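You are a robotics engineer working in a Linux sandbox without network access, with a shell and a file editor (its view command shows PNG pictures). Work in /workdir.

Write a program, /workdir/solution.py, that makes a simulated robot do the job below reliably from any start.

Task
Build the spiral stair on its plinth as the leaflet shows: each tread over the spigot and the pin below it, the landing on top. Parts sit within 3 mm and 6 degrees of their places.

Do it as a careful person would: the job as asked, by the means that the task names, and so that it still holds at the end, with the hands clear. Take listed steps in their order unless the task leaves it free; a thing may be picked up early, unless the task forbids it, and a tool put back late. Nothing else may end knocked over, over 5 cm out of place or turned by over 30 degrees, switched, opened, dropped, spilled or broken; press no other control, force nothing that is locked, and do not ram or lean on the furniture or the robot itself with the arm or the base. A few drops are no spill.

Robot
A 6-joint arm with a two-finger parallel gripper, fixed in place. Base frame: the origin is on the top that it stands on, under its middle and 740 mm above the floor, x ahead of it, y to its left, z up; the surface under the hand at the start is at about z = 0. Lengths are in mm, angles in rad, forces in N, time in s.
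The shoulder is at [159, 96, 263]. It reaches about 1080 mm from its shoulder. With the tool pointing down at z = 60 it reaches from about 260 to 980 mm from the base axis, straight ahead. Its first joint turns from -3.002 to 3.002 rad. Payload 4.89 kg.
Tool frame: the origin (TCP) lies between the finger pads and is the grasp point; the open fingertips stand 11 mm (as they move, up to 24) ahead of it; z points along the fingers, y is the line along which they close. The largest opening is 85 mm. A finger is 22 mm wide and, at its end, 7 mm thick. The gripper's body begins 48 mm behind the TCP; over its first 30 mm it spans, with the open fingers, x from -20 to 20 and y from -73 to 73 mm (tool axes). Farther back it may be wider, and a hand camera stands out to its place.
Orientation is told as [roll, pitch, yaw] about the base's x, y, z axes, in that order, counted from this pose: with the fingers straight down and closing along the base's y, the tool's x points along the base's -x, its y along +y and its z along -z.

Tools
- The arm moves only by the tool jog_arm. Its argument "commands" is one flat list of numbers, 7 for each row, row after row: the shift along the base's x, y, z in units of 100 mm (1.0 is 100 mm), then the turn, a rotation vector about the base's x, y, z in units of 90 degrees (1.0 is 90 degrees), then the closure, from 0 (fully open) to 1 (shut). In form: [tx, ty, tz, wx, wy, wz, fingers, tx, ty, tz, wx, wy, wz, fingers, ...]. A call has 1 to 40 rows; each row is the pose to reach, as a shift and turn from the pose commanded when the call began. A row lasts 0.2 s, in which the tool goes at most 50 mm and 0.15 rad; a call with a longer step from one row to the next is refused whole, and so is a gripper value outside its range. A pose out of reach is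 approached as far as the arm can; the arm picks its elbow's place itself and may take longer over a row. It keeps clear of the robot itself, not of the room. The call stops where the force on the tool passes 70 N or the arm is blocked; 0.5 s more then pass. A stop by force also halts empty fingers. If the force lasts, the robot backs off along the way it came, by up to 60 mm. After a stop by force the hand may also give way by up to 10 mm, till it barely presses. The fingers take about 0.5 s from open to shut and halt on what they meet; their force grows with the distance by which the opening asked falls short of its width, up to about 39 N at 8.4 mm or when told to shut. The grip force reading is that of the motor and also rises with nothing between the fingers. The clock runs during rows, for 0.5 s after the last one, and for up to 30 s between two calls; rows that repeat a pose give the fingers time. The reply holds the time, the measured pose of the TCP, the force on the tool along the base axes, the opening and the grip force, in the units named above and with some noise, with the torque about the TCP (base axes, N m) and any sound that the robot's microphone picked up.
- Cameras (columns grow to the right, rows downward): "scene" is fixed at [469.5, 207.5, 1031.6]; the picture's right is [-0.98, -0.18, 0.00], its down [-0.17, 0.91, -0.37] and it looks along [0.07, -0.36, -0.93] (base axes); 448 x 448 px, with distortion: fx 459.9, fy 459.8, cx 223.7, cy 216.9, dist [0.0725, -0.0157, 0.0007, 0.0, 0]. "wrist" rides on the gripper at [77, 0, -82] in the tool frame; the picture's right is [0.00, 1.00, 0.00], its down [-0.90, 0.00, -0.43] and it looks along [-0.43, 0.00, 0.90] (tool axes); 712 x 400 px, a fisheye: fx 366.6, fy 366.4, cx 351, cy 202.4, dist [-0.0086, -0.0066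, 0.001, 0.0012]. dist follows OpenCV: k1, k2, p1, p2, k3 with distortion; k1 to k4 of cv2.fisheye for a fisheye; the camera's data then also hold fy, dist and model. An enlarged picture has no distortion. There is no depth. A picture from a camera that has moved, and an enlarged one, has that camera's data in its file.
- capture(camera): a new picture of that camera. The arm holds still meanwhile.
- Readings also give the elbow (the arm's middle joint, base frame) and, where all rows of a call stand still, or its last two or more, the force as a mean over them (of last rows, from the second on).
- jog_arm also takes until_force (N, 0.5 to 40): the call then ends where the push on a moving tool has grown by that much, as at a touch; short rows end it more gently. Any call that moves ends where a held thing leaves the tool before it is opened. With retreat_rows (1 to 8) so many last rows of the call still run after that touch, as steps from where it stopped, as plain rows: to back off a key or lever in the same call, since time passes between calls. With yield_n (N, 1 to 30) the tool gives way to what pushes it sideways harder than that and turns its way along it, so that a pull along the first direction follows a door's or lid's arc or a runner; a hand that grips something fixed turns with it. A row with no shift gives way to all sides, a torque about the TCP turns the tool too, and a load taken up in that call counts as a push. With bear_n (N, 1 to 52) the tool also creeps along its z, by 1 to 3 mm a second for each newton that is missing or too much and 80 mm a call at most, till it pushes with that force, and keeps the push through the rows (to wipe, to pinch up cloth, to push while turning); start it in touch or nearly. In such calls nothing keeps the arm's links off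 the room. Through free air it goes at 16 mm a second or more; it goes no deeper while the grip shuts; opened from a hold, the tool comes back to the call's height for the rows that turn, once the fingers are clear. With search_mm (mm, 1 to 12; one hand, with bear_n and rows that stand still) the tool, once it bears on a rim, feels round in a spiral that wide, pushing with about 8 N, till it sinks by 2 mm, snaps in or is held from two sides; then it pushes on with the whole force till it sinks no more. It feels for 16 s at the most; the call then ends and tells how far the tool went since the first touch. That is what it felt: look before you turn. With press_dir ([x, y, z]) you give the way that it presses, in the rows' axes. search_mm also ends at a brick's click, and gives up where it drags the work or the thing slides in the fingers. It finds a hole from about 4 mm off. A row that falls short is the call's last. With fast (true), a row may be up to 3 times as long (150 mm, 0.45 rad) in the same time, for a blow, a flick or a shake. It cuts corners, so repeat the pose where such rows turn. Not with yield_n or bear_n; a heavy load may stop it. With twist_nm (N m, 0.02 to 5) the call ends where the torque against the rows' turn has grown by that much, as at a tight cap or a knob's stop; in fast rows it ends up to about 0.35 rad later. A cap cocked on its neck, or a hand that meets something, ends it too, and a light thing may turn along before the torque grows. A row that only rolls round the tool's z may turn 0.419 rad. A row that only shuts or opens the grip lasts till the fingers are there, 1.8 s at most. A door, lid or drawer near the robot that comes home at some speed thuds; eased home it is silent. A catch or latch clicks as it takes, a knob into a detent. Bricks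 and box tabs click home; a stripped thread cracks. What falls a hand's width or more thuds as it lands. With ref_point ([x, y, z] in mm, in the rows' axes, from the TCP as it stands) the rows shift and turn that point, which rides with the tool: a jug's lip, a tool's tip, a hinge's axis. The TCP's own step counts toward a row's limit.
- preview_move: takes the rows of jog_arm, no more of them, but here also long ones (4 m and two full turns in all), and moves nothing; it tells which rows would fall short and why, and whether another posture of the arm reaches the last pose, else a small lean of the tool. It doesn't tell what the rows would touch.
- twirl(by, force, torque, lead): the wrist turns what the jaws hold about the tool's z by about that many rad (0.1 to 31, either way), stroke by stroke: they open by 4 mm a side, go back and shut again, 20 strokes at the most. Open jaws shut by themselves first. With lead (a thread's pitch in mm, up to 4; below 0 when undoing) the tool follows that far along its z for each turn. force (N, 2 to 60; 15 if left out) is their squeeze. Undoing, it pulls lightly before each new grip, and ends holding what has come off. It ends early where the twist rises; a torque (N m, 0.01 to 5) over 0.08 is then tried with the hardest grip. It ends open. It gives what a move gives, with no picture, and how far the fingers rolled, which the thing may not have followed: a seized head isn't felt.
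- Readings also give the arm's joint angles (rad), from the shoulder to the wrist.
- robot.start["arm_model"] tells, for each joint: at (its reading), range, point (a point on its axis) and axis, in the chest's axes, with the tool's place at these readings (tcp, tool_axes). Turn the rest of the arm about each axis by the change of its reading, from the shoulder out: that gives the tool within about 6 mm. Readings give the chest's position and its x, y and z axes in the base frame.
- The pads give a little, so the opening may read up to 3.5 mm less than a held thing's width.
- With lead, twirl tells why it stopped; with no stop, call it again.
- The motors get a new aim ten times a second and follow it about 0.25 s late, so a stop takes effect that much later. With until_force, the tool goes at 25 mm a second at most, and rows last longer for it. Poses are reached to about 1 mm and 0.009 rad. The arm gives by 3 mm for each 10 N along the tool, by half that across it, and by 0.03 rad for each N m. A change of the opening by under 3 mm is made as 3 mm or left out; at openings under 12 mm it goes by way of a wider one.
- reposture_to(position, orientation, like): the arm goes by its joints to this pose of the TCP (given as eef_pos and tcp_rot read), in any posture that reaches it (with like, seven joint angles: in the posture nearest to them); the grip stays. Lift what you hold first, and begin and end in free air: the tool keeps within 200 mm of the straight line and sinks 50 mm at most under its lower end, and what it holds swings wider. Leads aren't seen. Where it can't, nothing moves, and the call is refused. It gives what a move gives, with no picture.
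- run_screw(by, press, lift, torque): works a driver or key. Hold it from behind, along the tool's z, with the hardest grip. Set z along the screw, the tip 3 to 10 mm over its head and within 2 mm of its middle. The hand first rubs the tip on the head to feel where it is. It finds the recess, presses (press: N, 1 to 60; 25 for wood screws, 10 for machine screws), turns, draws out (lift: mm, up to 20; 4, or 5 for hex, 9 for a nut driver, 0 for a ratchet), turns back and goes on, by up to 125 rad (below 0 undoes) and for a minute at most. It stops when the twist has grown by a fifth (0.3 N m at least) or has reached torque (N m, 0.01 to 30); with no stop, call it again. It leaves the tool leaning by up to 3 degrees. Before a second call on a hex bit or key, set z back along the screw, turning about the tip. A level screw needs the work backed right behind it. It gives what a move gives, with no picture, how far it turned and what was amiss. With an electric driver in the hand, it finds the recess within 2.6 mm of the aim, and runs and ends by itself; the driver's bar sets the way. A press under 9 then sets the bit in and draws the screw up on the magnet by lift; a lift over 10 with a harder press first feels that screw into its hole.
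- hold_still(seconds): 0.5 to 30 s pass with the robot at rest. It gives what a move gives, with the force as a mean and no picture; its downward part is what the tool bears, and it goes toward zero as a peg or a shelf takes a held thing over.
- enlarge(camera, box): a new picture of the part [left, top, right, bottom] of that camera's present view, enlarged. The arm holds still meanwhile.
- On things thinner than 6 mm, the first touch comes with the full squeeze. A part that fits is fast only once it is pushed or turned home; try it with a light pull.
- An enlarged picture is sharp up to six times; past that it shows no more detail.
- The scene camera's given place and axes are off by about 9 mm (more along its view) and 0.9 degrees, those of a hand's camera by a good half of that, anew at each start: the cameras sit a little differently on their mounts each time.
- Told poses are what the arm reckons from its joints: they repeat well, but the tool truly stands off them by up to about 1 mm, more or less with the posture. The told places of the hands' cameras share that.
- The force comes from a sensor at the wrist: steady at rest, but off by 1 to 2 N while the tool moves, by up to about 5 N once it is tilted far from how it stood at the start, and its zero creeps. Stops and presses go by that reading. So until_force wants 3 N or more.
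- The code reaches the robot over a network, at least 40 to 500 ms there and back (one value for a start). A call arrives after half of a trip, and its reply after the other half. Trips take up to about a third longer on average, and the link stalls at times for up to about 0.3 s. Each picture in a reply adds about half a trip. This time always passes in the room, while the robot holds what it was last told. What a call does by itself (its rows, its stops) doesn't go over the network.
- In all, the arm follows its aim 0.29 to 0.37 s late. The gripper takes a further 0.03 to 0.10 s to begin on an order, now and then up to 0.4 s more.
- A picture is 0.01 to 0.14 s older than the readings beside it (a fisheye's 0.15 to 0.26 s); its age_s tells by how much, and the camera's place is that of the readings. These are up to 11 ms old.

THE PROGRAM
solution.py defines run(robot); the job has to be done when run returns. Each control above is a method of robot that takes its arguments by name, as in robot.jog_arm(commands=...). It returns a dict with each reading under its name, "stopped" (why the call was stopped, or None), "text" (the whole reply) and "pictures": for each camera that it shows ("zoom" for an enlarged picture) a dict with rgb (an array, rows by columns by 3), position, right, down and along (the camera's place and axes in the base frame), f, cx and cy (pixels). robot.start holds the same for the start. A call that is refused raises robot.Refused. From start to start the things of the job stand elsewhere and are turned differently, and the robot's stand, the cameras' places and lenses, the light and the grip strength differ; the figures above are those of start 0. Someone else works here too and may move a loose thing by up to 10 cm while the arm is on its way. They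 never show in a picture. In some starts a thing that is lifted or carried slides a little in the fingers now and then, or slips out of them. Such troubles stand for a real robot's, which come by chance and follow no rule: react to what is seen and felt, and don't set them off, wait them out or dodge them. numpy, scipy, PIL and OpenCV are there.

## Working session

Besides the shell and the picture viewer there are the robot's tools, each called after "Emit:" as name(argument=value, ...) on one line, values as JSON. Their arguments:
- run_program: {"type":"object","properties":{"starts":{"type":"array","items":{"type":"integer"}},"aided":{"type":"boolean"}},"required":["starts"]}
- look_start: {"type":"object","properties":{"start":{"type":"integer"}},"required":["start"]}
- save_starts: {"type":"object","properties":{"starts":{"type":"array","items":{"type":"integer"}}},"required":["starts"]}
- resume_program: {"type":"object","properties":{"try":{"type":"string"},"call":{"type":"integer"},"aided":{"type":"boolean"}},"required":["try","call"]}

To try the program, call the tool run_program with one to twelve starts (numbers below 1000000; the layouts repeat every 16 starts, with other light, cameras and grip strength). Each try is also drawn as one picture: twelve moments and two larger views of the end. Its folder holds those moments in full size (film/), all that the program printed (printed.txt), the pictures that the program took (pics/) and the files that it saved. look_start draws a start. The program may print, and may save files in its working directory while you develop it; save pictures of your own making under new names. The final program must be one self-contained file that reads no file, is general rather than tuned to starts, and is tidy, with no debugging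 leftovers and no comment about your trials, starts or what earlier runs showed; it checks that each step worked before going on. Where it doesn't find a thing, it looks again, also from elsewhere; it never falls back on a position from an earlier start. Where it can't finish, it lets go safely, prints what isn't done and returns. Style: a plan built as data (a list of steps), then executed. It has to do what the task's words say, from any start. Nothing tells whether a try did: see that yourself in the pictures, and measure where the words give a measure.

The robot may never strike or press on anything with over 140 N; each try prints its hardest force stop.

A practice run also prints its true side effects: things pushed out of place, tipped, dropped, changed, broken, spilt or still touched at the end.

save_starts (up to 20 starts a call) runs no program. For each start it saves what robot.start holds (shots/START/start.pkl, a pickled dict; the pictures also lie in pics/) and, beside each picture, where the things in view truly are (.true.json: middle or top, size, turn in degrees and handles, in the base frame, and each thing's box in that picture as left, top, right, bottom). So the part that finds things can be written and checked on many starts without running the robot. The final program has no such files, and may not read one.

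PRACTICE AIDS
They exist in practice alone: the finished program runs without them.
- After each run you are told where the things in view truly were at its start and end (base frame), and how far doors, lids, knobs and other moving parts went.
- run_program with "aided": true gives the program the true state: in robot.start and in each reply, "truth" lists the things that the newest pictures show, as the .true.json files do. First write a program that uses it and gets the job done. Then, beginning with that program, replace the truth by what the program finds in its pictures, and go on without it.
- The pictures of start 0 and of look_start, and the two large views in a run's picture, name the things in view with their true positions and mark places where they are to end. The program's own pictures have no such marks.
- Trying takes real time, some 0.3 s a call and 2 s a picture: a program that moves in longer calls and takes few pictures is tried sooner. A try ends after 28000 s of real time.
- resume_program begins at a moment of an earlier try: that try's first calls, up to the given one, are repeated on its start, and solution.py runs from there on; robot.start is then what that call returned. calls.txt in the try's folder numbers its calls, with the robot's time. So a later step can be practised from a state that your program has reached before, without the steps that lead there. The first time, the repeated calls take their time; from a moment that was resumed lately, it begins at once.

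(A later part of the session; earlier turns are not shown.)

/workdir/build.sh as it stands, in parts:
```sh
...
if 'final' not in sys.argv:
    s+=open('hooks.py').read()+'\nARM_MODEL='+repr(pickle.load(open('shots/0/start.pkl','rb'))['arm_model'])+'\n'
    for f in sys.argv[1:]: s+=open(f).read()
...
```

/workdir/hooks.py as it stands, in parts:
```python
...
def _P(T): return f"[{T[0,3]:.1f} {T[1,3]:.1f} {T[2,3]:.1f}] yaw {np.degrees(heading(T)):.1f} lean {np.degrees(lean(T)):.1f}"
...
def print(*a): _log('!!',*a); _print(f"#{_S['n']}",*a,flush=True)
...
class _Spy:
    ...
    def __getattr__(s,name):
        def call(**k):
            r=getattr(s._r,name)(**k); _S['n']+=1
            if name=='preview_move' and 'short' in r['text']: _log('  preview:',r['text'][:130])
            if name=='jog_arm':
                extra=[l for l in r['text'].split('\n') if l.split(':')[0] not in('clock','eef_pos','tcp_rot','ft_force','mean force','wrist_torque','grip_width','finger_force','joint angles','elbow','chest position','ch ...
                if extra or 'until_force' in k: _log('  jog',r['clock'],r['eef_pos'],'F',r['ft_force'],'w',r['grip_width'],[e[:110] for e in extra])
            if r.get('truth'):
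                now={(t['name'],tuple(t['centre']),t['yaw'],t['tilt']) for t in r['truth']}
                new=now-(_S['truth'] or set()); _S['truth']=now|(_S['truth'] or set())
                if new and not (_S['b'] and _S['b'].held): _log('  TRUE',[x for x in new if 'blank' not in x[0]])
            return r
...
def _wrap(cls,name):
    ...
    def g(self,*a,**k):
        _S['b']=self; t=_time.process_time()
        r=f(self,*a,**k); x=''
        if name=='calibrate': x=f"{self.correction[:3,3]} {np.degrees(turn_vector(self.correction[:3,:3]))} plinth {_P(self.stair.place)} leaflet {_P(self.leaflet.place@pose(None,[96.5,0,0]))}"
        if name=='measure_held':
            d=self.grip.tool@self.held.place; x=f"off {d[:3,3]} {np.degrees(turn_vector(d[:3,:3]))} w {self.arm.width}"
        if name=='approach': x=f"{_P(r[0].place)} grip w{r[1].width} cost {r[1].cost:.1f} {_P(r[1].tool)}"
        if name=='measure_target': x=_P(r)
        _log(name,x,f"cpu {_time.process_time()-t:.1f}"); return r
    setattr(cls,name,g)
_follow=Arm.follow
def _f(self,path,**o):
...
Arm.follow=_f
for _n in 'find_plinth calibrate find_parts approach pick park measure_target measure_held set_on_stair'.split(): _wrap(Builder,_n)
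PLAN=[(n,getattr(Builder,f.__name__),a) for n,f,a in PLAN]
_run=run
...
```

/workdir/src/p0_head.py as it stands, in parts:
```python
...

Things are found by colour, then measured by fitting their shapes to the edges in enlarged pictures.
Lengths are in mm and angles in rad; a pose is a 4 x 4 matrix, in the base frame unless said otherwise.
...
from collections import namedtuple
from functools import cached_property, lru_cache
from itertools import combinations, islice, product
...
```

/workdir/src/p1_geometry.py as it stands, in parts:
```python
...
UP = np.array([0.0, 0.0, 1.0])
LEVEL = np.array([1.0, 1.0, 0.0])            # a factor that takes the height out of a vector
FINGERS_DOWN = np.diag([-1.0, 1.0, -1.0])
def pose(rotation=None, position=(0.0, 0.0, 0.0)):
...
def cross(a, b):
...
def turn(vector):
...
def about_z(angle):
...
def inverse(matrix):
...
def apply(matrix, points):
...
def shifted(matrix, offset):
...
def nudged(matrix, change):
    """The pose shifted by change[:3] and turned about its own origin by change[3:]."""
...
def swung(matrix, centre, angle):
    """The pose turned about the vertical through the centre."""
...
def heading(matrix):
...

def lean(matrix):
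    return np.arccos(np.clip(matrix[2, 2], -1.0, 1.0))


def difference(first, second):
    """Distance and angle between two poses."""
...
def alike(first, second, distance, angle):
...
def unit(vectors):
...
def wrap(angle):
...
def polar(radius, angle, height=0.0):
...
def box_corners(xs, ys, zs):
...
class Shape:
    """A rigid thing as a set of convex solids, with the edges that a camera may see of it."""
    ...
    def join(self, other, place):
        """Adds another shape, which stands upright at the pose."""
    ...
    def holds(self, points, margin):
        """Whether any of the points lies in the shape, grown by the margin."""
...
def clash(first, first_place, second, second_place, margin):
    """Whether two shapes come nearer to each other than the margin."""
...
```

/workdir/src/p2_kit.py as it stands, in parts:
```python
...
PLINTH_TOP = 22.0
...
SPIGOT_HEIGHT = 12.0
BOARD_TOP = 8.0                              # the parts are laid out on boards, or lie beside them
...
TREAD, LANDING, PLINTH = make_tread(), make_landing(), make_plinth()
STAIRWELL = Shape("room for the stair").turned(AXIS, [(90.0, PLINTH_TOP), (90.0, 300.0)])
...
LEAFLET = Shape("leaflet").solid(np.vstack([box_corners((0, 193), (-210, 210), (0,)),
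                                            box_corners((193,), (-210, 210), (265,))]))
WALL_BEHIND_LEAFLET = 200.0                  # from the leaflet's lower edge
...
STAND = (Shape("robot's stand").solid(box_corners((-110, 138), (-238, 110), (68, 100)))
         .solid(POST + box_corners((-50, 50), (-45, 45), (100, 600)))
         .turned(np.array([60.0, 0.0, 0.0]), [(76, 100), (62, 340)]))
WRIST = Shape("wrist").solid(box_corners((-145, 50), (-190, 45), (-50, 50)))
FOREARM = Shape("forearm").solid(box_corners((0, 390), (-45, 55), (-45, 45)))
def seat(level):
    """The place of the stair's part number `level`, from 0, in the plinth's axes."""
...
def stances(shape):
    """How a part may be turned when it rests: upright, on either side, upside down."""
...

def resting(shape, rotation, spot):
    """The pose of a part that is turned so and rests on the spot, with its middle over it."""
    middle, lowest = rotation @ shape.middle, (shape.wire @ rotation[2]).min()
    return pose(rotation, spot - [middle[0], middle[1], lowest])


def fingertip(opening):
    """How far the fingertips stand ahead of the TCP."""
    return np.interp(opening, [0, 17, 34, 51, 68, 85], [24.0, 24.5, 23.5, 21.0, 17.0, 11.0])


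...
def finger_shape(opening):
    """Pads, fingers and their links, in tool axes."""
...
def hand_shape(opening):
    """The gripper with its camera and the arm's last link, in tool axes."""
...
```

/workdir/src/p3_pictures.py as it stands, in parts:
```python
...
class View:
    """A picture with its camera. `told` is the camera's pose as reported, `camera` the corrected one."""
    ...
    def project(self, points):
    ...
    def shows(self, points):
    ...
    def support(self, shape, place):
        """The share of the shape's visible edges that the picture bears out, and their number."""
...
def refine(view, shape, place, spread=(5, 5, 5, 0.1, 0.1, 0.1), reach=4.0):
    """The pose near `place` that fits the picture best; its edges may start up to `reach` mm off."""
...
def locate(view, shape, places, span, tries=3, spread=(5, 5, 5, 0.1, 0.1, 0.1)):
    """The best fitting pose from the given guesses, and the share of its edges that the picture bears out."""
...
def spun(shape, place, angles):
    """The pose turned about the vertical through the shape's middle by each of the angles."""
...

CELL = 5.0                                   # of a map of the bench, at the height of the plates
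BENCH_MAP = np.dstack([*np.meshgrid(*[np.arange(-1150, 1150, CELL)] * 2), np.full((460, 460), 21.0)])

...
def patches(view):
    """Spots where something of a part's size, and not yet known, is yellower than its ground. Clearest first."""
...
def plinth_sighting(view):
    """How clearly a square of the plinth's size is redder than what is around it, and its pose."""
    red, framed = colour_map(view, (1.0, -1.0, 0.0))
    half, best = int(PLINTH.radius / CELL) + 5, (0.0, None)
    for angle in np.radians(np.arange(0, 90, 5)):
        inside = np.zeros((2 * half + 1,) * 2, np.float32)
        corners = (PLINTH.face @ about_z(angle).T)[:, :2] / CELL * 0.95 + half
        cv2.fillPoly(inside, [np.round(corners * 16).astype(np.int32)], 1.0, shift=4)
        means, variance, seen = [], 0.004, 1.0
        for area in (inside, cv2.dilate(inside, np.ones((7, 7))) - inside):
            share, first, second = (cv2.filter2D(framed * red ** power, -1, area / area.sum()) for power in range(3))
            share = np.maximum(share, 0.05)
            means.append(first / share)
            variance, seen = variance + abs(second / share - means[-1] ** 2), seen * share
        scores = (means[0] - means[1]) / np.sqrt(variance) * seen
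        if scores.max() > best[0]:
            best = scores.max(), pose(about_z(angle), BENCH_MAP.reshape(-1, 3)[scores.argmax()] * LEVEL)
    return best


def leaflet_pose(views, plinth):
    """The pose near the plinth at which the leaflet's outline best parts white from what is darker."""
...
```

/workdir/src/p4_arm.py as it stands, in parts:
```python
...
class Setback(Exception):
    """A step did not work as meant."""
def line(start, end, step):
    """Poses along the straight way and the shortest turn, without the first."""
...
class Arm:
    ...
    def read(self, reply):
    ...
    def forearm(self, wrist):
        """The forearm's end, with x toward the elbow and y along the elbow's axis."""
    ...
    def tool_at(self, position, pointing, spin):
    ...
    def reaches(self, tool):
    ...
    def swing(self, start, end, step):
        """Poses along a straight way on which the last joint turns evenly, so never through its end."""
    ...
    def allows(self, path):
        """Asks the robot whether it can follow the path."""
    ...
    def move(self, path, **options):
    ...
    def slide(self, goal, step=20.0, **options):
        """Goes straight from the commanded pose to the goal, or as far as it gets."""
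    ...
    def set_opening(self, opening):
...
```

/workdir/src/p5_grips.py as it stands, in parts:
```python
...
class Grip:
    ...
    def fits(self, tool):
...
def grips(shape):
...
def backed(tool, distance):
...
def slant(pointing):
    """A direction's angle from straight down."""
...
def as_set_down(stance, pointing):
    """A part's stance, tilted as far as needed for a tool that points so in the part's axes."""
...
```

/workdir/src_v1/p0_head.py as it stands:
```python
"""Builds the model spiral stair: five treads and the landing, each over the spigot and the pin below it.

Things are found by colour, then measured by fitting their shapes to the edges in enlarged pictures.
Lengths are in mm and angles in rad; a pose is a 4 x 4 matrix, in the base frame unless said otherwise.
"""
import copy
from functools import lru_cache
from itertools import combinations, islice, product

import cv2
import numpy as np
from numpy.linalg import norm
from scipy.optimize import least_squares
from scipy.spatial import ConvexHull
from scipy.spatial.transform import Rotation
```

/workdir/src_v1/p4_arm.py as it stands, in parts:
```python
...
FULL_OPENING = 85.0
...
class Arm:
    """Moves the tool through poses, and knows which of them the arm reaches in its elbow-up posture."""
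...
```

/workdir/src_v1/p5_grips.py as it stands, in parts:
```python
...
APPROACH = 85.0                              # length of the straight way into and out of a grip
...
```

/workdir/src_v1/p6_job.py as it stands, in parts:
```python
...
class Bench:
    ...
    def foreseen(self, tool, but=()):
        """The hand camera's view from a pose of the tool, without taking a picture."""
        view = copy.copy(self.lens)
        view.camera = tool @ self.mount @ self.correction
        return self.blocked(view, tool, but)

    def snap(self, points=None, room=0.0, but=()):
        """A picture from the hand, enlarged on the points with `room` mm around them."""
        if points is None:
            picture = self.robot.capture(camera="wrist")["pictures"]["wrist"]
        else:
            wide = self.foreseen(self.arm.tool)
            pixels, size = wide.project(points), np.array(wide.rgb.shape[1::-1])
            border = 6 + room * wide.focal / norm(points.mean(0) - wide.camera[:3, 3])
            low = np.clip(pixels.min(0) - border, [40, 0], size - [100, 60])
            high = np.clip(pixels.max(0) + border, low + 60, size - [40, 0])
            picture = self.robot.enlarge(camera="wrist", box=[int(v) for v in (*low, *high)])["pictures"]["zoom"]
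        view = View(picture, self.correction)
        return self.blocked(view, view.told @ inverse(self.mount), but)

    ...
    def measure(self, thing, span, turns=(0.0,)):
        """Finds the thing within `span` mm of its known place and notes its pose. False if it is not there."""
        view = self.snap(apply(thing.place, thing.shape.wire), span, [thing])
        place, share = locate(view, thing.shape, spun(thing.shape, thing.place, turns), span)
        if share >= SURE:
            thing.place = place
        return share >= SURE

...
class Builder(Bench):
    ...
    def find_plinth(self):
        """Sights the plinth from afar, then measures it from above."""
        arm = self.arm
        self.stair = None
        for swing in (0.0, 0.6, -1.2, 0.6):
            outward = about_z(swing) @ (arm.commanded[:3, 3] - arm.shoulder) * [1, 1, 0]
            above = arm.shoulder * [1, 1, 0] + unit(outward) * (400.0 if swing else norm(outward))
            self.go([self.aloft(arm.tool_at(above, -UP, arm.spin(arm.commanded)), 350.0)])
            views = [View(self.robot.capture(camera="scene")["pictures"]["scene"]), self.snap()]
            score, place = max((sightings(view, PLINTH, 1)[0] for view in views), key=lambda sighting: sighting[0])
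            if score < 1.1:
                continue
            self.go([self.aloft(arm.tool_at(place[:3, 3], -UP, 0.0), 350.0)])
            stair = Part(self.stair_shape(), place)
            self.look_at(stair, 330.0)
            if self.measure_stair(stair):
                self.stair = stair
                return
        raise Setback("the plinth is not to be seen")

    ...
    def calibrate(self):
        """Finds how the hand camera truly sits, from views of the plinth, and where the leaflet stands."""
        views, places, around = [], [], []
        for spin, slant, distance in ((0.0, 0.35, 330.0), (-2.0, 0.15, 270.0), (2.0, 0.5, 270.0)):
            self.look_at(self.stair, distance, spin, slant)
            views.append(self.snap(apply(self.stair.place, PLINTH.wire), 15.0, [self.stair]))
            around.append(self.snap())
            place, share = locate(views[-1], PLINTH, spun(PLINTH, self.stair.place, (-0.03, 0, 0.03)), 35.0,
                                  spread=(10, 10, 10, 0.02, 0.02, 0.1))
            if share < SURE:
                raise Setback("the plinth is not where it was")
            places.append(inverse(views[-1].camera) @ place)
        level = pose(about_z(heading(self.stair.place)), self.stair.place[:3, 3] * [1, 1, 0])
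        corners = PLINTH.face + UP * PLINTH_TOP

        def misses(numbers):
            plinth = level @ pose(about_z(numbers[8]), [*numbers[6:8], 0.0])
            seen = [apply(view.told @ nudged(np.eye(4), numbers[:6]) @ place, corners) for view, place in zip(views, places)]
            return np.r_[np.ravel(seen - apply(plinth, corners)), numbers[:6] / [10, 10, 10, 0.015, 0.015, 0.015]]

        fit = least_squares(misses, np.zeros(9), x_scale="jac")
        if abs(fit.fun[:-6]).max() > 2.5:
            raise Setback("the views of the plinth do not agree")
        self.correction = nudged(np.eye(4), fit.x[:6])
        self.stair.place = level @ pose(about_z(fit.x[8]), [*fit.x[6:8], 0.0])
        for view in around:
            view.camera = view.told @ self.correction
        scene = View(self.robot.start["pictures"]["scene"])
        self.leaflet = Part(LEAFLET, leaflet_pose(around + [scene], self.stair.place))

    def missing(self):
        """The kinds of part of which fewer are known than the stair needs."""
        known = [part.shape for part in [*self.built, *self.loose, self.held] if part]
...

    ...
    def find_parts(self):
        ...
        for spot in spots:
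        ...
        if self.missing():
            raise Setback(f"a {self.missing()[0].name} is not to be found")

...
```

```bash
cd /workdir && rm src/p6_job.py && cat > src/p6_bench.py <<'E'
# ---------------------------------------------------------------- the bench

SURE = 0.55                                  # share of a thing's edges that a picture must bear out
CERTAIN = 0.72                               # at this share no better fit is looked for
KIT = [TREAD] * 5 + [LANDING]


class Part:
    def __init__(self, shape, place):
        self.shape, self.place = shape, place

    def middle(self):
        return apply(self.place, self.shape.middle)

    def wire(self):
        return apply(self.place, self.shape.wire)

    def carried_by(self, place):
        return Part(self.shape, place @ self.place)


class Bench:
    """What is known of the things on the bench, and the ways to move among them."""

    def __init__(self, robot):
        self.robot, self.arm = robot, Arm(robot)
        self.stand = Part(STAND, np.eye(4))
        self.leaflet = None
        self.stair = None                    # the plinth with what is built on it, as one part
        self.built = []                      # parts on the stair, placed in the plinth's axes
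        self.loose = []
        self.held = None                     # placed in the tool's axes
        self.grip = None

    def things(self, but=()):
        return [thing for thing in (self.stair, self.leaflet, self.stand, *self.loose) if thing and thing not in but]

    def clear(self, body, margin, but=(), floor=0.0):
        """Whether a body keeps the margin to the bench, the wall and the things."""
        points = body.wire()
        if points[:, 2].min() < floor + margin:
            return False
        if self.leaflet and apply(inverse(self.leaflet.place), points)[:, 0].max() > WALL_BEHIND_LEAFLET:
            return False
        rooms = {LEAFLET: margin + 12.0, STAND: min(margin, 4.0)}
        return not any(clash(thing.shape, thing.place, body.shape, body.place, rooms.get(thing.shape, margin))
                       for thing in self.things(but))

    def free(self, tool, opening, margin, but=(), floor=0.0):
        """Whether hand, wrist and forearm are clear at a pose of the tool."""
        wrist = self.arm.wrist(tool[:3, 3], tool[:3, 2])
        return (self.clear(Part(hand_shape(round(opening)), tool), margin, but, floor)
                and self.clear(Part(WRIST, wrist), 10.0, [self.stand])
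                and self.clear(Part(FOREARM, self.arm.forearm(wrist)), 10.0, [self.stand]))

    def passable(self, tool, margin):
        """Whether the arm is clear at the pose, with what it holds."""
        if self.held:
            return self.clear(self.held.carried_by(tool), margin) and self.free(tool, self.grip.width, margin)
        return self.free(tool, max(self.arm.opening, self.arm.width), margin)

    def aloft(self, tool, height):
        """A pose over the given one, shifted toward the middle of the arm's range as far as needed."""
        position = np.array([*tool[:2, 3], max(tool[2, 3], height)])
        outward = self.arm.outward(position)
        for shift in np.arange(0, 300, 15) * np.sign(550 - norm(outward)):
            raised = self.arm.tool_at(position + shift * unit(outward), tool[:3, 2], self.arm.spin(tool))
            if self.arm.reaches(raised):
                break
        return raised

    def ways(self, start, goal):
        """Lists of poses to pass through: up, across and down, ever higher; at last first round the base."""
        arm, top = self.arm, max(start[2, 3], goal[2, 3])
        for height in top + np.array([0, 50, 110, 190]):
            first, last = self.aloft(start, height), self.aloft(goal, height)
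            outward = arm.outward((first + last)[:3, 3] / 2)
            middle = arm.shoulder * LEVEL + unit(outward) * np.clip(norm(outward), 450, 700) + UP * height
            yield [first, last]
            yield [first, arm.tool_at(middle, -UP, (arm.spin(start) + arm.spin(goal)) / 2), last]
        sense = np.sign(cross(arm.outward(start[:3, 3]), arm.outward(goal[:3, 3]))[2])
        arc = [swung(start, arm.shoulder, sense * angle) for angle in np.arange(0.04, 0.6, 0.04)]
        yield [*arc, self.aloft(arc[-1], top), self.aloft(goal, top)]

    def route(self, goal, then=()):
        """A free way from here to the goal that the robot can follow, along with the poses after it; or None."""
        arm, start = self.arm, self.arm.commanded
        if not (arm.reaches(goal) and self.passable(goal, 2.0)):
            return None
        for way in self.ways(start, goal):
            corners, path = [start, *way, goal], []
            for here, there in zip(corners, corners[1:]):
                path += arm.swing(here, there, 30.0) + [there]
            between = [tool for tool in path if not alike(tool, start, 25.0, 0.25)]
            margins = [2.0 if alike(tool, start, 65, 0.3) or alike(tool, goal, 65, 0.3) else 10.0 for tool in between]
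            if (all(map(arm.reaches, between)) and all(map(self.passable, between, margins))
                    and arm.allows(path + list(then))):
                return path
        return None

    def go(self, goals):
        """Goes to the first of the poses that can be reached. False if there is none."""
        path = next(filter(None, map(self.route, goals)), None)
        if path:
            self.arm.move(path)
        return path is not None
E
cat > src/p7_survey.py <<'E'
# ---------------------------------------------------------------- finding and measuring

class Surveyor(Bench):
    """Finds the things on the bench and keeps their poses up to date."""

    def __init__(self, robot):
        super().__init__(robot)
        self.lens = View(robot.start["pictures"]["wrist"])
        self.mount = inverse(self.arm.tool) @ self.lens.told
        self.correction = np.eye(4)          # of the hand camera's told pose
        self.scene_shift = np.zeros(3)       # and of the scene camera's
        self.last_seen = []                  # spots at which lost parts were
        self.stair_moved = False

    # ---- pictures

    def blocked(self, view, tool, but=()):
        things = [Part(finger_shape(2 * round(self.arm.width / 2)), tool), *self.things([*but, self.leaflet])]
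        if self.held and self.held not in but:
            things.append(self.held.carried_by(tool))
        view.blockers = [(thing.shape, thing.place) for thing in things]
        return view

    def tool_in(self, view):
        """The tool's pose when a picture was taken from the hand."""
        return view.told @ inverse(self.mount)

    def foreseen(self, tool, but=()):
        """The hand camera's view from a pose of the tool, without taking a picture."""
        view = copy.copy(self.lens)
        view.camera = tool @ self.mount @ self.correction
        return self.blocked(view, tool, but)

    def overview(self, picture=None):
        view = View(picture or self.robot.capture(camera="scene")["pictures"]["scene"])
        view.camera = shifted(view.told, self.scene_shift)
        return self.blocked(view, self.arm.tool)

    def snap(self, points=None, room=0.0, but=()):
        """A picture from the hand, enlarged on the points with `room` mm around them."""
        if points is None:
            picture = self.robot.capture(camera="wrist")["pictures"]["wrist"]
        else:
            wide = self.foreseen(self.arm.tool)
            pixels, size = wide.project(points), np.array(wide.rgb.shape[1::-1])
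            border = 6 + room * wide.focal / norm(points.mean(0) - wide.camera[:3, 3])
            low = np.clip(pixels.min(0) - border, [40, 0], size - [100, 60])
            high = np.clip(pixels.max(0) + border, low + 60, size - [40, 0])
            picture = self.robot.enlarge(camera="wrist", box=[int(v) for v in (*low, *high)])["pictures"]["zoom"]
        view = View(picture, self.correction)
        return self.blocked(view, self.tool_in(view), but)

    def look_at(self, thing, distance, spin=None, tilt=0.25):
        """Brings the hand to where its camera sees the thing from about that far. False if it cannot."""
        arm, middle, points = self.arm, thing.middle(), thing.wire()[::len(thing.shape.wire) // 60]
        wanted = arm.spin(arm.commanded) if spin is None else spin
        asides = (-0.6, 0.6) if self.held else (0.0,)
        options = []
        for yaw, more, farther, aside in product(np.radians(range(0, 360, 20)), (0, 0.2, 0.4), (1, 1.3, 1.6), asides):
            rotation = about_z(yaw) @ FINGERS_DOWN
            sight = distance * farther * np.array([-np.sin(tilt + more), aside, np.cos(tilt + more)])
            tool = pose(rotation, middle - rotation @ (self.mount[:3, 3] + sight))
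            if arm.reaches(tool) and tool[2, 3] > 140:
                unseen = 1 - self.foreseen(tool, [thing]).shows(points).mean()
                options.append((abs(arm.spin(tool) - wanted) + 3 * more + 3 * farther + 8 * unseen, tool))
        if not self.held:
            arm.opening = FULL_OPENING
        return self.go(tool for _, tool in sorted(options, key=lambda option: option[0]))

    def other_side(self):
        """An angle of the last joint that gives the camera a new view."""
        return wrap(self.arm.spin(self.arm.commanded) + 2.2)

    # ---- measuring

    def measure(self, thing, span):
        """Finds the thing within `span` mm of its known place and notes its pose. False if it is not there."""
        view = self.snap(thing.wire(), span, [thing])
        place, share = locate(view, thing.shape, spun(thing.shape, thing.place, (-0.05, 0.0, 0.05)), span)
        if share >= SURE:
            thing.place = place
        return share >= SURE

    def measure_held(self):
        """Finds how the part sits in the fingers. False if the picture does not show that."""
        part = self.held
        if self.arm.width < 2.0:
            raise Setback(f"the {part.shape.name} has left the fingers")
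        view = self.snap(part.carried_by(self.arm.tool).wire(), 4.0, [part])
        pivot = pose(None, UP * self.grip.handle.height)
        slides = list(product((-0.1, 0.0, 0.1), np.arange(-0.6, 0.61, 0.06), np.arange(-0.3, 0.31, 0.06)))
        for turns in ([(0, 0, 0)], slides):
            guesses = [self.tool_in(view) @ part.place @ pivot @ pose(turn(slide)) @ inverse(pivot) for slide in turns]
            place, share = locate(view, part.shape, guesses, 14.0, tries=6)
            if share >= CERTAIN:
                break
        if share >= SURE:
            part.place = inverse(self.tool_in(view)) @ place
        return share >= SURE

    # ---- the plinth

    def find_plinth(self):
        """Sights the plinth, if need be with the arm out of the way, then measures it from above."""
        arm, scene = self.arm, View(self.robot.start["pictures"]["scene"]).camera
        watched = scene[:3, 3] - scene[:3, 2] * scene[2, 3] / scene[2, 2]
        lookout = arm.tool_at(arm.shoulder * LEVEL + unit(arm.outward(watched)) * 420 + UP * 350, -UP, 0.0)
        for aside in (None, 0.5, -0.5, 0.0):
            self.stair = None
            if aside is not None and not self.go([swung(lookout, arm.shoulder, aside)]):
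                continue
            score, place = max(map(plinth_sighting, (self.overview(), self.snap())), key=lambda sighting: sighting[0])
            if score > 1.2 and norm(place[:3, 3] - watched) < 450:
                self.stair = Part(PLINTH, place)
                self.go([self.aloft(arm.tool_at(place[:3, 3], -UP, 0.0), 350.0)])
                if self.look_at(self.stair, 330.0) and self.measure_stair():
                    return
        self.stair = None
        raise Setback("the plinth is not to be seen")

    def measure_stair(self):
        """Finds the plinth and what is on it, within a hand's width of its known place."""
        stair, spread = self.stair, (10, 10, 10, 0.02, 0.02, 0.1)
        view = self.snap(stair.wire(), 90.0, [stair])
        guesses = [shifted(stair.place, offset) @ pose(about_z(angle)) for angle in np.radians(range(-45, 45, 3))
                   for offset in box_corners((-75, 0, 75), (-75, 0, 75), (0,))]
        place, _ = locate(view, stair.shape, guesses, 45.0, spread=spread)
        quarters = [refine(view, stair.shape, place @ pose(about_z(k * np.pi / 2)), spread, 2.0) for k in range(4)]
        shares = [view.support(stair.shape, quarter)[0] for quarter in quarters]
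        if max(shares) >= SURE:
            stair.place, self.stair_moved = levelled(quarters[np.argmax(shares)]), False
        return max(shares) >= SURE

    def calibrate(self):
        """Finds how the cameras truly sit, from views of the plinth, and where the leaflet stands."""
        stair, sights, around = self.stair, [], []
        self.stair_moved = True              # till the views agree
        for spin, tilt, distance in ((0.0, 0.35, 330.0), (-2.0, 0.15, 270.0), (2.0, 0.5, 270.0)):
            self.look_at(stair, distance, spin, tilt)
            view = self.snap(stair.wire(), 15.0, [stair])
            around.append(self.snap())
            place, share = locate(view, PLINTH, spun(PLINTH, stair.place, (-0.03, 0, 0.03)), 35.0,
                                  spread=(10, 10, 10, 0.02, 0.02, 0.1))
            if share < SURE:
                raise Setback("the plinth is not where it was")
            sights.append((view.told, inverse(view.camera) @ place))
        corners = PLINTH.face + UP * PLINTH_TOP

        def plinth(numbers):
            return pose(about_z(heading(stair.place) + numbers[8]), stair.place[:3, 3] * LEVEL + [*numbers[6:8], 0.0])

        def misses(numbers):
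            seen = [apply(told @ nudged(np.eye(4), numbers[:6]) @ place, corners) for told, place in sights]
            return np.r_[np.ravel(seen - apply(plinth(numbers), corners)), numbers[:3] / 10, numbers[3:6] / 0.015]

        fit = least_squares(misses, np.zeros(9), x_scale="jac")
        if abs(fit.fun[:-6]).max() > 2.5:
            raise Setback("the views of the plinth do not agree")
        self.correction, stair.place, self.stair_moved = nudged(np.eye(4), fit.x[:6]), plinth(fit.x), False
        first_picture = self.robot.start["pictures"]["scene"]
        shift = (stair.place - plinth_sighting(View(first_picture))[1])[:3, 3]
        self.scene_shift = shift if norm(shift) < 70 else np.zeros(3)
        for view in around:
            view.camera = view.told @ self.correction
        self.leaflet = Part(LEAFLET, leaflet_pose([*around, self.overview(first_picture)], stair.place))

    # ---- the loose parts

    def missing(self):
        """The kinds of part of which fewer are known than the stair needs."""
        known = [part.shape for part in (*self.built, *self.loose, self.held) if part]
        return [shape for shape in (TREAD, LANDING) if known.count(shape) < KIT.count(shape)]

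    def lose(self, part):
        """Forgets where a part is, along with its neighbours, which it may have pushed."""
        near = [other for other in self.loose if norm((other.middle() - part.middle()) * LEVEL) < 180]
        self.last_seen = [lost.middle() * LEVEL + UP * MAP_HEIGHT for lost in (part, *near)]
        self.loose = [other for other in self.loose if other not in near]

    def may_lie_at(self, spot):
        """Whether a spot is on the open bench, and not taken by a known part."""
        back, aside, _ = apply(inverse(self.leaflet.place), spot)
        return (norm(spot - self.stair.place[:3, 3]) < 650 and back < (0 if abs(aside) < 210 else WALL_BEHIND_LEAFLET)
                and all(norm((spot - part.middle()) * LEVEL) > 42 for part in self.loose))

    def identify(self, spot, thorough):
        """Tries the parts, in ever less likely poses, on a picture of the spot, and notes the one that fits."""
        view = self.snap(spot + box_corners((-60, 60), (-60, 60), (-20, 60)), 35.0)
        sight = (spot - view.camera[:3, 3]) / (spot[2] - view.camera[2, 3])
        flat, low = [np.eye(3)], [BOARD_TOP / 2]
        rounds = [([0], flat, low), ([1, 2, 3], flat, low)]
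        if thorough and norm((spot - self.stair.place[:3, 3]) * LEVEL) < 130:
            rounds.append((range(4), flat, [seat(level)[2, 3] for level in range(len(self.built) + 1)]))
        if thorough:
            rounds.append((range(4), [turn(tilt) for tilt in polar(0.3, np.arange(6) * np.pi / 3)], low))
        known = [*self.loose, *(part.carried_by(self.stair.place) for part in self.built)]
        best, best_share = None, SURE if thorough else SURE + 0.08
        for kinds, tilts, heights in rounds:
            for shape in (TREAD, LANDING):
                rests = [resting(shape, tilt @ stances(shape)[kind], spot + sight * (height + MAP_HEIGHT - spot[2]), height)
                         for kind, tilt, height in product(kinds, tilts, heights)]
                guesses = [guess for rest in rests for guess in spun(shape, rest, np.radians(range(0, 360, 6)))]
                place, share = locate(view, shape, guesses, 50.0, tries=6, spread=(8, 8, 8, 0.15, 0.15, 0.15))
                if share > best_share and not any(alike(place, part.place, 15.0, np.inf) for part in known):
                    best, best_share = Part(shape, place), share
            if best_share >= CERTAIN:
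                break
        if best:
            self.loose.append(best)

    def find_parts(self):
        """Looks where parts were lost, where the scene camera shows some, then all round, till all are known."""
        if not self.missing():
            return
        centre, row = self.stair.place[:3, 3] * LEVEL + UP * MAP_HEIGHT, heading(self.leaflet.place) + np.pi / 2
        sighted = [spot for spot in patches(self.overview()) if 120 < norm(spot - centre) < 480]
        around = centre + polar(280.0, row + np.radians([0, 180, 40, 140, 90]))
        spots = [*self.last_seen, *sighted[:8], *around, centre]
        looks = [(spot, thorough) for thorough in (False, True) for spot in spots]
        for spot, thorough in looks[:len(self.last_seen)] + [(spot, True) for spot in self.last_seen[:1]] + looks:
            likely = Part(TREAD, resting(TREAD, np.eye(3), spot, 0.0))
            if self.may_lie_at(spot) and self.look_at(likely, 360.0, self.other_side() if thorough else None, 0.35):
                near = [patch for patch in patches(self.snap()) if norm(patch - spot) < 220]
                for patch in sorted(near, key=lambda patch: norm(patch - spot)) + [spot]:
                    if self.missing() and self.may_lie_at(patch):
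                        self.identify(patch, thorough)
            if not self.missing():
                self.last_seen = []
                return
        raise Setback(f"a {self.missing()[0].name} is not to be found")
E
cat > src/p8_job.py <<'E'
# ---------------------------------------------------------------- the job

HOVER = 17.0                                 # a part this high over its seat is just clear of the spigot
OVERHEAD = 72.0                              # and this high it is clear of the balusters
MOST_HANDLINGS = 7                           # times that parts are taken in one attempt at a step


class Builder(Surveyor):
    """Takes the parts and sets them on the stair."""

    def __init__(self, robot):
        super().__init__(robot)
        self.tried = []                      # poses of the tool at which parts were to be taken or parked

    def next_seat(self):
        return self.stair.place @ seat(len(self.built))

    def is_next(self, part):
        return len(self.built) < len(KIT) and part.shape is KIT[len(self.built)]

    def staleness(self, tool):
        """How often about this pose was tried before."""
        return sum(np.exp(-norm(np.divide(difference(tool, old), (40.0, 0.4))) ** 2) for old in self.tried)

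    # ---- planning

    def over_seat(self, load, height):
        """The tool's pose at which its load is that high over the next seat."""
        return shifted(self.next_seat(), UP * height) @ inverse(load.place)

    def can_seat(self, grip, load, but=()):
        """Whether the hand, holding a part so, can set it on the stair and draw back."""
        path = [self.over_seat(load, height) for height in (0.0, HOVER, 35.0, 55.0, OVERHEAD)]
        path += [backed(path[0], distance) for distance in (25.0, 50.0, APPROACH)]
        return (grip.firm and self.is_next(load) and all(map(self.arm.reaches, path))
                and all(self.free(tool, grip.opening, 0.5, but) for tool in path))

    def parkings(self, grip, load, stance, but=()):
        """Poses of the tool at which the load rests in that stance on the bare bench in front of the plinth."""
        pointing = load.place[2, :3]
        if slant(stance @ pointing) > MOST_LEAN + MOST_ROCK:
            return
        for aside, front in product((0, -120, 120, -240, 240), (360, 420)):
            spot = apply(self.leaflet.place, [-front, aside, 0.0])
            if not 390 < norm(self.arm.outward(spot)) < 800:
                continue
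            rest = resting(load.shape, as_set_down(stance, pointing), spot, 0.0)
            tools = [place @ inverse(load.place) for place in spun(load.shape, rest, np.radians(range(0, 360, 30)))]
            for tool in sorted(filter(self.arm.reaches, tools), key=lambda tool: abs(self.arm.spin(tool))):
                path = [tool, shifted(tool, UP * OVERHEAD), backed(tool, APPROACH)]
                if (all(map(self.arm.reaches, path)) and self.clear(load.carried_by(tool), 25.0, but, -np.inf)
                        and all(self.free(tool, grip.opening, 1.0, but) for tool in path)):
                    yield tool

    def can_take(self, part, grip, margin):
        """Whether the hand can come to the grip and lift the part away."""
        tool, load = part.place @ grip.tool, Part(part.shape, inverse(grip.tool))
        way_in = [backed(tool, distance) for distance in (0.0, 15.0, 35.0, 60.0, APPROACH)]
        way_out = [shifted(tool, UP * HOVER) for tool in way_in]
        floor = np.clip(part.wire()[:, 2].min(), 0.0, BOARD_TOP)
        return (all(map(self.arm.reaches, way_in + way_out))
                and all(self.free(tool, grip.opening, margin, [part], floor) for tool in way_in)
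                and all(self.clear(load.carried_by(tool), margin - 2.0, [part]) for tool in way_out))

    def pick_plans(self, part, stance, margin):
        """Costs and grips for taking the part and parking it in that stance or, with none, seating it."""
        options = []
        for grip in grips(part.shape):
            tool = part.place @ grip.tool
            leans = slant(tool[:3, 2]), slant(grip.tool[:3, 2] if stance is None else stance @ grip.tool[:3, 2])
            if leans[0] < MOST_LEAN and leans[1] < MOST_LEAN + MOST_ROCK and (grip.firm or stance is not None):
                effort = sum(leans) * 0.7 + norm(leans) ** 2 + self.staleness(tool) * (0.2 if grip.firm else 1.5)
                options.append((effort, grip))
        for effort, rough in sorted(options, key=lambda option: option[0] + option[1].cost):
            if not self.arm.reaches(part.place @ rough.tool):
                continue
            grip = next((grip for grip in rough.variants if self.can_take(part, grip, margin)), None)
            if grip:
                load = Part(part.shape, inverse(grip.tool))
                if (self.can_seat(grip, load, [part]) if stance is None
                        else next(self.parkings(grip, load, stance, [part]), None) is not None):
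                    yield effort + grip.cost, grip

    def choices(self):
        """Parts and grips to go on with, the best first. A part in the stair's way comes before all others."""
        in_way = [part for part in self.loose if clash(STAIRWELL, self.stair.place, part.shape, part.place, 0.0)]
        parts = in_way or list(filter(self.is_next, self.loose))
        for kinds, margin in product(([None], [0], [1, 2], [3]), (3.0, 0.7)):
            plans = []
            for part, kind in product(parts, kinds):
                stance = None if kind is None else stances(part.shape)[kind]
                if stance is None or lean(stance) < lean(part.place) + 0.6:
                    way = norm(part.middle() - self.stair.middle()) / 300
                    plans += [(cost + way, part, grip) for cost, grip in islice(self.pick_plans(part, stance, margin), 6)]
            yield from (plan[1:] for plan in sorted(plans, key=lambda plan: plan[0]))

    # ---- handling

    def approach(self):
        """Brings the open hand over the part that is best taken next."""
        for part, grip in self.choices():
            tool, self.arm.opening = part.place @ grip.tool, grip.opening + 20
            path = self.route(backed(tool, APPROACH), [tool])
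            if path:
                self.tried.append(tool)
                self.arm.move(path)
                return part, grip
        self.loose = []
        raise Setback(f"no {KIT[len(self.built)].name} can be gripped where it lies")

    def pick(self):
        arm = self.arm
        part, grip = self.approach()
        name, planned = part.shape.name, part.place
        if not self.measure(part, 15.0):
            self.lose(part)
            raise Setback(f"the {name} is no longer where it was")
        if not alike(planned, part.place, 8.0, 0.1):
            raise Setback(f"the {name} has shifted")
        arm.opening = grip.opening
        arm.move(line(arm.commanded, backed(part.place @ grip.tool, APPROACH), 20.0))
        touched = arm.slide(part.place @ grip.tool, 5.0, until_force=6.0)
        if touched or not self.measure(part, 8.0) or not alike(part.place @ grip.tool, arm.tool, 5.0, 0.15):
            arm.slide(backed(arm.commanded, APPROACH))
            raise Setback(f"the fingers did not get round the {name}")
        if not alike(part.place @ grip.tool, arm.tool, 1.2, 0.03):
            arm.slide(part.place @ grip.tool, 3.0, until_force=6.0)
        arm.set_opening(0.0)
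        self.loose.remove(part)
        self.held, self.grip = Part(part.shape, inverse(grip.tool)), grip
        if abs(arm.width - grip.width) > 4.5:
            self.release()
            raise Setback(f"the fingers did not close on the {name} as planned")
        lifted = shifted(arm.commanded, UP * HOVER)
        arm.move(line(arm.commanded, lifted, 5.0) + line(lifted, backed(lifted, APPROACH), 20.0))

    def release(self):
        """Opens the fingers, draws back, and returns the part as it was left."""
        part = self.held.carried_by(self.arm.tool)
        self.arm.set_opening(self.grip.opening)
        self.held = None
        self.loose.append(part)
        self.arm.slide(backed(self.arm.commanded, APPROACH), 15.0)
        return part

    def lower(self):
        """Lowers the held part till it stands on what is under it."""
        height = self.held.carried_by(self.arm.commanded).wire()[:, 2].min()
        self.arm.slide(shifted(self.arm.commanded, -UP * (height + 1.0)), 3.0, until_force=4.0)

    def park(self):
        """Sets the held part down on the bench, upright if it can be, and looks how it came to rest."""
        goals = (tool for stance in stances(self.held.shape) for tool in self.parkings(self.grip, self.held, stance))
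        if not self.go(shifted(tool, UP * OVERHEAD) for tool in goals):
            raise Setback(f"there is no place to set the {self.held.shape.name} down")
        self.lower()
        part = self.release()
        down = -part.place[2, :3]
        stance = min(stances(part.shape), key=lambda stance: slant(stance @ down))
        part.place = part.place @ pose(turn(unit(cross(-stance[2], down)) * slant(stance @ down)))
        if not (self.look_at(part, 280.0) and self.measure(part, 25.0)):
            self.lose(part)

    def measure_seat(self):
        """Looks past the held part at the top of the stair."""
        stair, over = self.stair, self.over_seat(self.held, OVERHEAD + 8)
        top = self.built[-1] if self.built else Part(PLINTH, np.eye(4))
        points = apply(stair.place @ seat(len(self.built) - 1), TREAD.wire[abs(TREAD.wire[:, 2] - 28) < 9])
        sideways = unit(over[:3, 1] * LEVEL)
        options = [shifted(over, aside * sideways + back * cross(UP, sideways))
                   for aside, back in product((-90, -65, -40, 65, 90, 115), (-30, 0, 30))]
        options.sort(key=lambda tool: difference(tool, over)[0] / 400 - self.foreseen(tool, [stair]).shows(points).mean())
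        if not self.go(options):
            return False
        seen = self.measure_held()
        view = self.snap(points, 12.0 if self.built else 45.0, [stair])
        place, share = locate(view, top.shape, [stair.place @ top.place], 8.0, spread=(3, 3, 1, 0.004, 0.004, 0.05))
        if share < SURE:
            self.stair_moved = True
            raise Setback("the stair is no longer where it was")
        stair.place = levelled(place) @ inverse(top.place)
        return seen

    def set_on_stair(self):
        """Lowers the held part over the spigot and the pin, and lets go once it is on them."""
        arm, load = self.arm, self.held
        over = self.over_seat(load, OVERHEAD)
        arm.move(line(arm.commanded, over, 25.0))
        try:
            arm.move(line(over, self.over_seat(load, HOVER), 5.0), until_force=6.0)
            if not self.measure_held():
                raise Setback(f"it is not to be seen how the {load.shape.name} sits in the fingers")
            arm.move(line(arm.commanded, self.over_seat(load, HOVER), 5.0))
            arm.slide(self.over_seat(load, -3.5), 1.5, until_force=12.0)
            gap = load.carried_by(arm.tool).place[2, 3] - self.next_seat()[2, 3]
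            if not -2.5 < gap < SPIGOT_HEIGHT - 2.0 or arm.width < 2.0:
                raise Setback(f"the {load.shape.name} did not go over the spigot")
        except Setback:
            arm.slide(shifted(arm.commanded, UP * (over[2, 3] - arm.commanded[2, 3])), 8.0)
            raise
        part = self.release()
        arm.set_opening(FULL_OPENING)
        if not (self.measure(part, 8.0) or self.look_at(part, 260.0, self.other_side()) and self.measure(part, 15.0)):
            self.lose(part)
        if not self.count_in():
            raise Setback(f"the {part.shape.name} does not sit in its place")

    def count_in(self):
        """Counts a part that was seen on the next seat as built."""
        for part in filter(self.is_next, self.loose):
            if alike(part.place, self.next_seat(), 3.0, 0.04) and abs((part.place - self.next_seat())[2, 3]) < 2.0:
                self.loose.remove(part)
                self.built.append(Part(part.shape, seat(len(self.built))))
                self.stair.shape = Shape("stair").join(self.stair.shape, np.eye(4)).join(part.shape, self.built[-1].place)
                return True
        return False

    # ---- steps

    def add_part(self, level):
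        """Brings the stair up to its part number `level`. A part may have to be set down and taken anew."""
        for _ in range(MOST_HANDLINGS):
            if not self.held:
                self.find_parts()
                self.count_in()
                if len(self.built) > level:
                    return
                self.pick()
            if (self.measure_held() and self.can_seat(self.grip, self.held)
                    and self.measure_seat() and self.can_seat(self.grip, self.held)):
                self.set_on_stair()
            else:
                self.park()
        raise Setback("setting the part down and taking it anew did not help")

    def check_stair(self):
        """With the hand well clear, sees that every part is in its place on the plinth."""
        stair = self.stair
        if not (self.look_at(stair, 340.0, self.other_side()) and self.measure_stair()):
            raise Setback("the stair is not to be seen as it should be")
        view = self.snap(stair.wire(), 5.0, [stair])
        parts, others = [part.carried_by(stair.place) for part in self.built], view.blockers
        for number, part in enumerate(parts, 1):
            view.blockers = others + [(other.shape, other.place) for other in parts if other is not part]
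            place, share = locate(view, part.shape, [part.place], 4.0, spread=(2, 2, 1, 0.01, 0.01, 0.05))
            if share < SURE - 0.1 or not alike(place, part.place, 3.0, np.radians(6.0)):
                raise Setback(f"part {number} is not seen within 3 mm and 6 degrees of its place")

    def take_stock(self):
        """After a setback: notes a lost part, brings the hand into the clear, and finds a moved stair."""
        arm = self.arm
        arm.read(self.robot.hold_still(seconds=0.5))
        if self.held and arm.width < 2.0:
            self.lose(self.held.carried_by(arm.tool))
            self.held = None
        if not self.passable(arm.commanded, 5.0):
            arm.slide(backed(shifted(arm.commanded, UP * 25), 35.0), 5.0, until_force=10.0)
        if self.stair_moved and not (self.look_at(self.stair, 400.0) and self.measure_stair()):
            if not (self.look_at(self.stair, 400.0, self.other_side()) and self.measure_stair()):
                raise Setback("the stair is not to be found")

    def let_go(self):
        """Leaves the hand empty and clear."""
        with suppress(Setback, self.robot.Refused):
            self.take_stock()
        with suppress(Setback, self.robot.Refused):
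            if self.held:
                self.park()
        with suppress(self.robot.Refused):
            if self.held:
                self.lower()
                self.release()

    def carry_out(self, step):
        """Attempts a step till it has worked. False if it never did."""
        for attempt in range(step.attempts):
            try:
                if attempt:
                    self.take_stock()
                step.action(self, *step.arguments)
                return True
            except (Setback, self.robot.Refused) as setback:
                print(f"{step.name}: {setback}")
        return False


Step = namedtuple("Step", "name action arguments attempts")
PLAN = [Step("find the plinth", Builder.find_plinth, (), 3),
        Step("calibrate the cameras", Builder.calibrate, (), 4),
        Step("find the treads and the landing", Builder.find_parts, (), 3),
        *[Step(f"fit tread {level + 1}", Builder.add_part, (level,), 10) for level in range(5)],
        Step("fit the landing", Builder.add_part, (5,), 10),
        Step("check the stair", Builder.check_stair, (), 3)]


def run(robot):
    builder = Builder(robot)
    for number, step in enumerate(PLAN):
        if not builder.carry_out(step):
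            builder.let_go()
            print("Not done:", "; ".join(step.name for step in PLAN[number:]))
            return
    print("The stair is built.")
E
python - <<'E'
s=open('src/p1_geometry.py').read()
s=s.replace('''def lean(matrix):''','''def levelled(matrix):
    return pose(about_z(heading(matrix)), matrix[:3, 3])


def lean(matrix):''')
open('src/p1_geometry.py','w').write(s)
s=open('src/p2_kit.py').read()
a=s.index('def resting'); b=s.index('def fingertip')
s=s[:a]+'''def resting(shape, rotation, spot, height):
    """The pose of a part that is turned so and rests at that height, with its middle over the spot."""
    return pose(rotation, (spot - rotation @ shape.middle) * LEVEL + UP * (height - (shape.wire @ rotation[2]).min()))


'''+s[b:]
open('src/p2_kit.py','w').write(s)
s=open('src/p3_pictures.py').read()
s=s.replace('''CELL = 5.0                                   # of a map of the bench, at the height of the plates
''','''CELL, MAP_HEIGHT = 5.0, 21.0                 # a map of the bench, at about the height of the plates
''').replace('np.full((460, 460), 21.0)','np.full((460, 460), MAP_HEIGHT)').replace("+ 5, (0.0, None)","+ 5, (0.0, np.eye(4))")
open('src/p3_pictures.py','w').write(s)
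s=open('src/p0_head.py').read()
s=s.replace('from functools','from contextlib import suppress\nfrom functools')
open('src/p0_head.py','w').write(s)
s=open('hooks.py').read()
a=s.index('_follow=Arm.follow'); b=s.index("for _n in 'find_plinth")
s=s[:a]+s[b:]
s=s.replace("measure_target measure_held set_on_stair'","measure_seat measure_held set_on_stair check_stair'").replace("if name=='measure_target': x=_P(r)","if name=='measure_seat': x=_P(self.next_seat())\n        if name=='find_parts' and _time.process_time()-t<.05: return r")
s=s.replace("PLAN=[(n,getattr(Builder,f.__name__),a) for n,f,a in PLAN]","PLAN=[Step(n,getattr(Builder,f.__name__),a,k) for n,f,a,k in PLAN]")
s=s.replace("r['text'][:130]","r['text'][r['text'].find('('):][:130]")
open('hooks.py','w').write(s)
E
./build.sh
```

```text
(no output)
```

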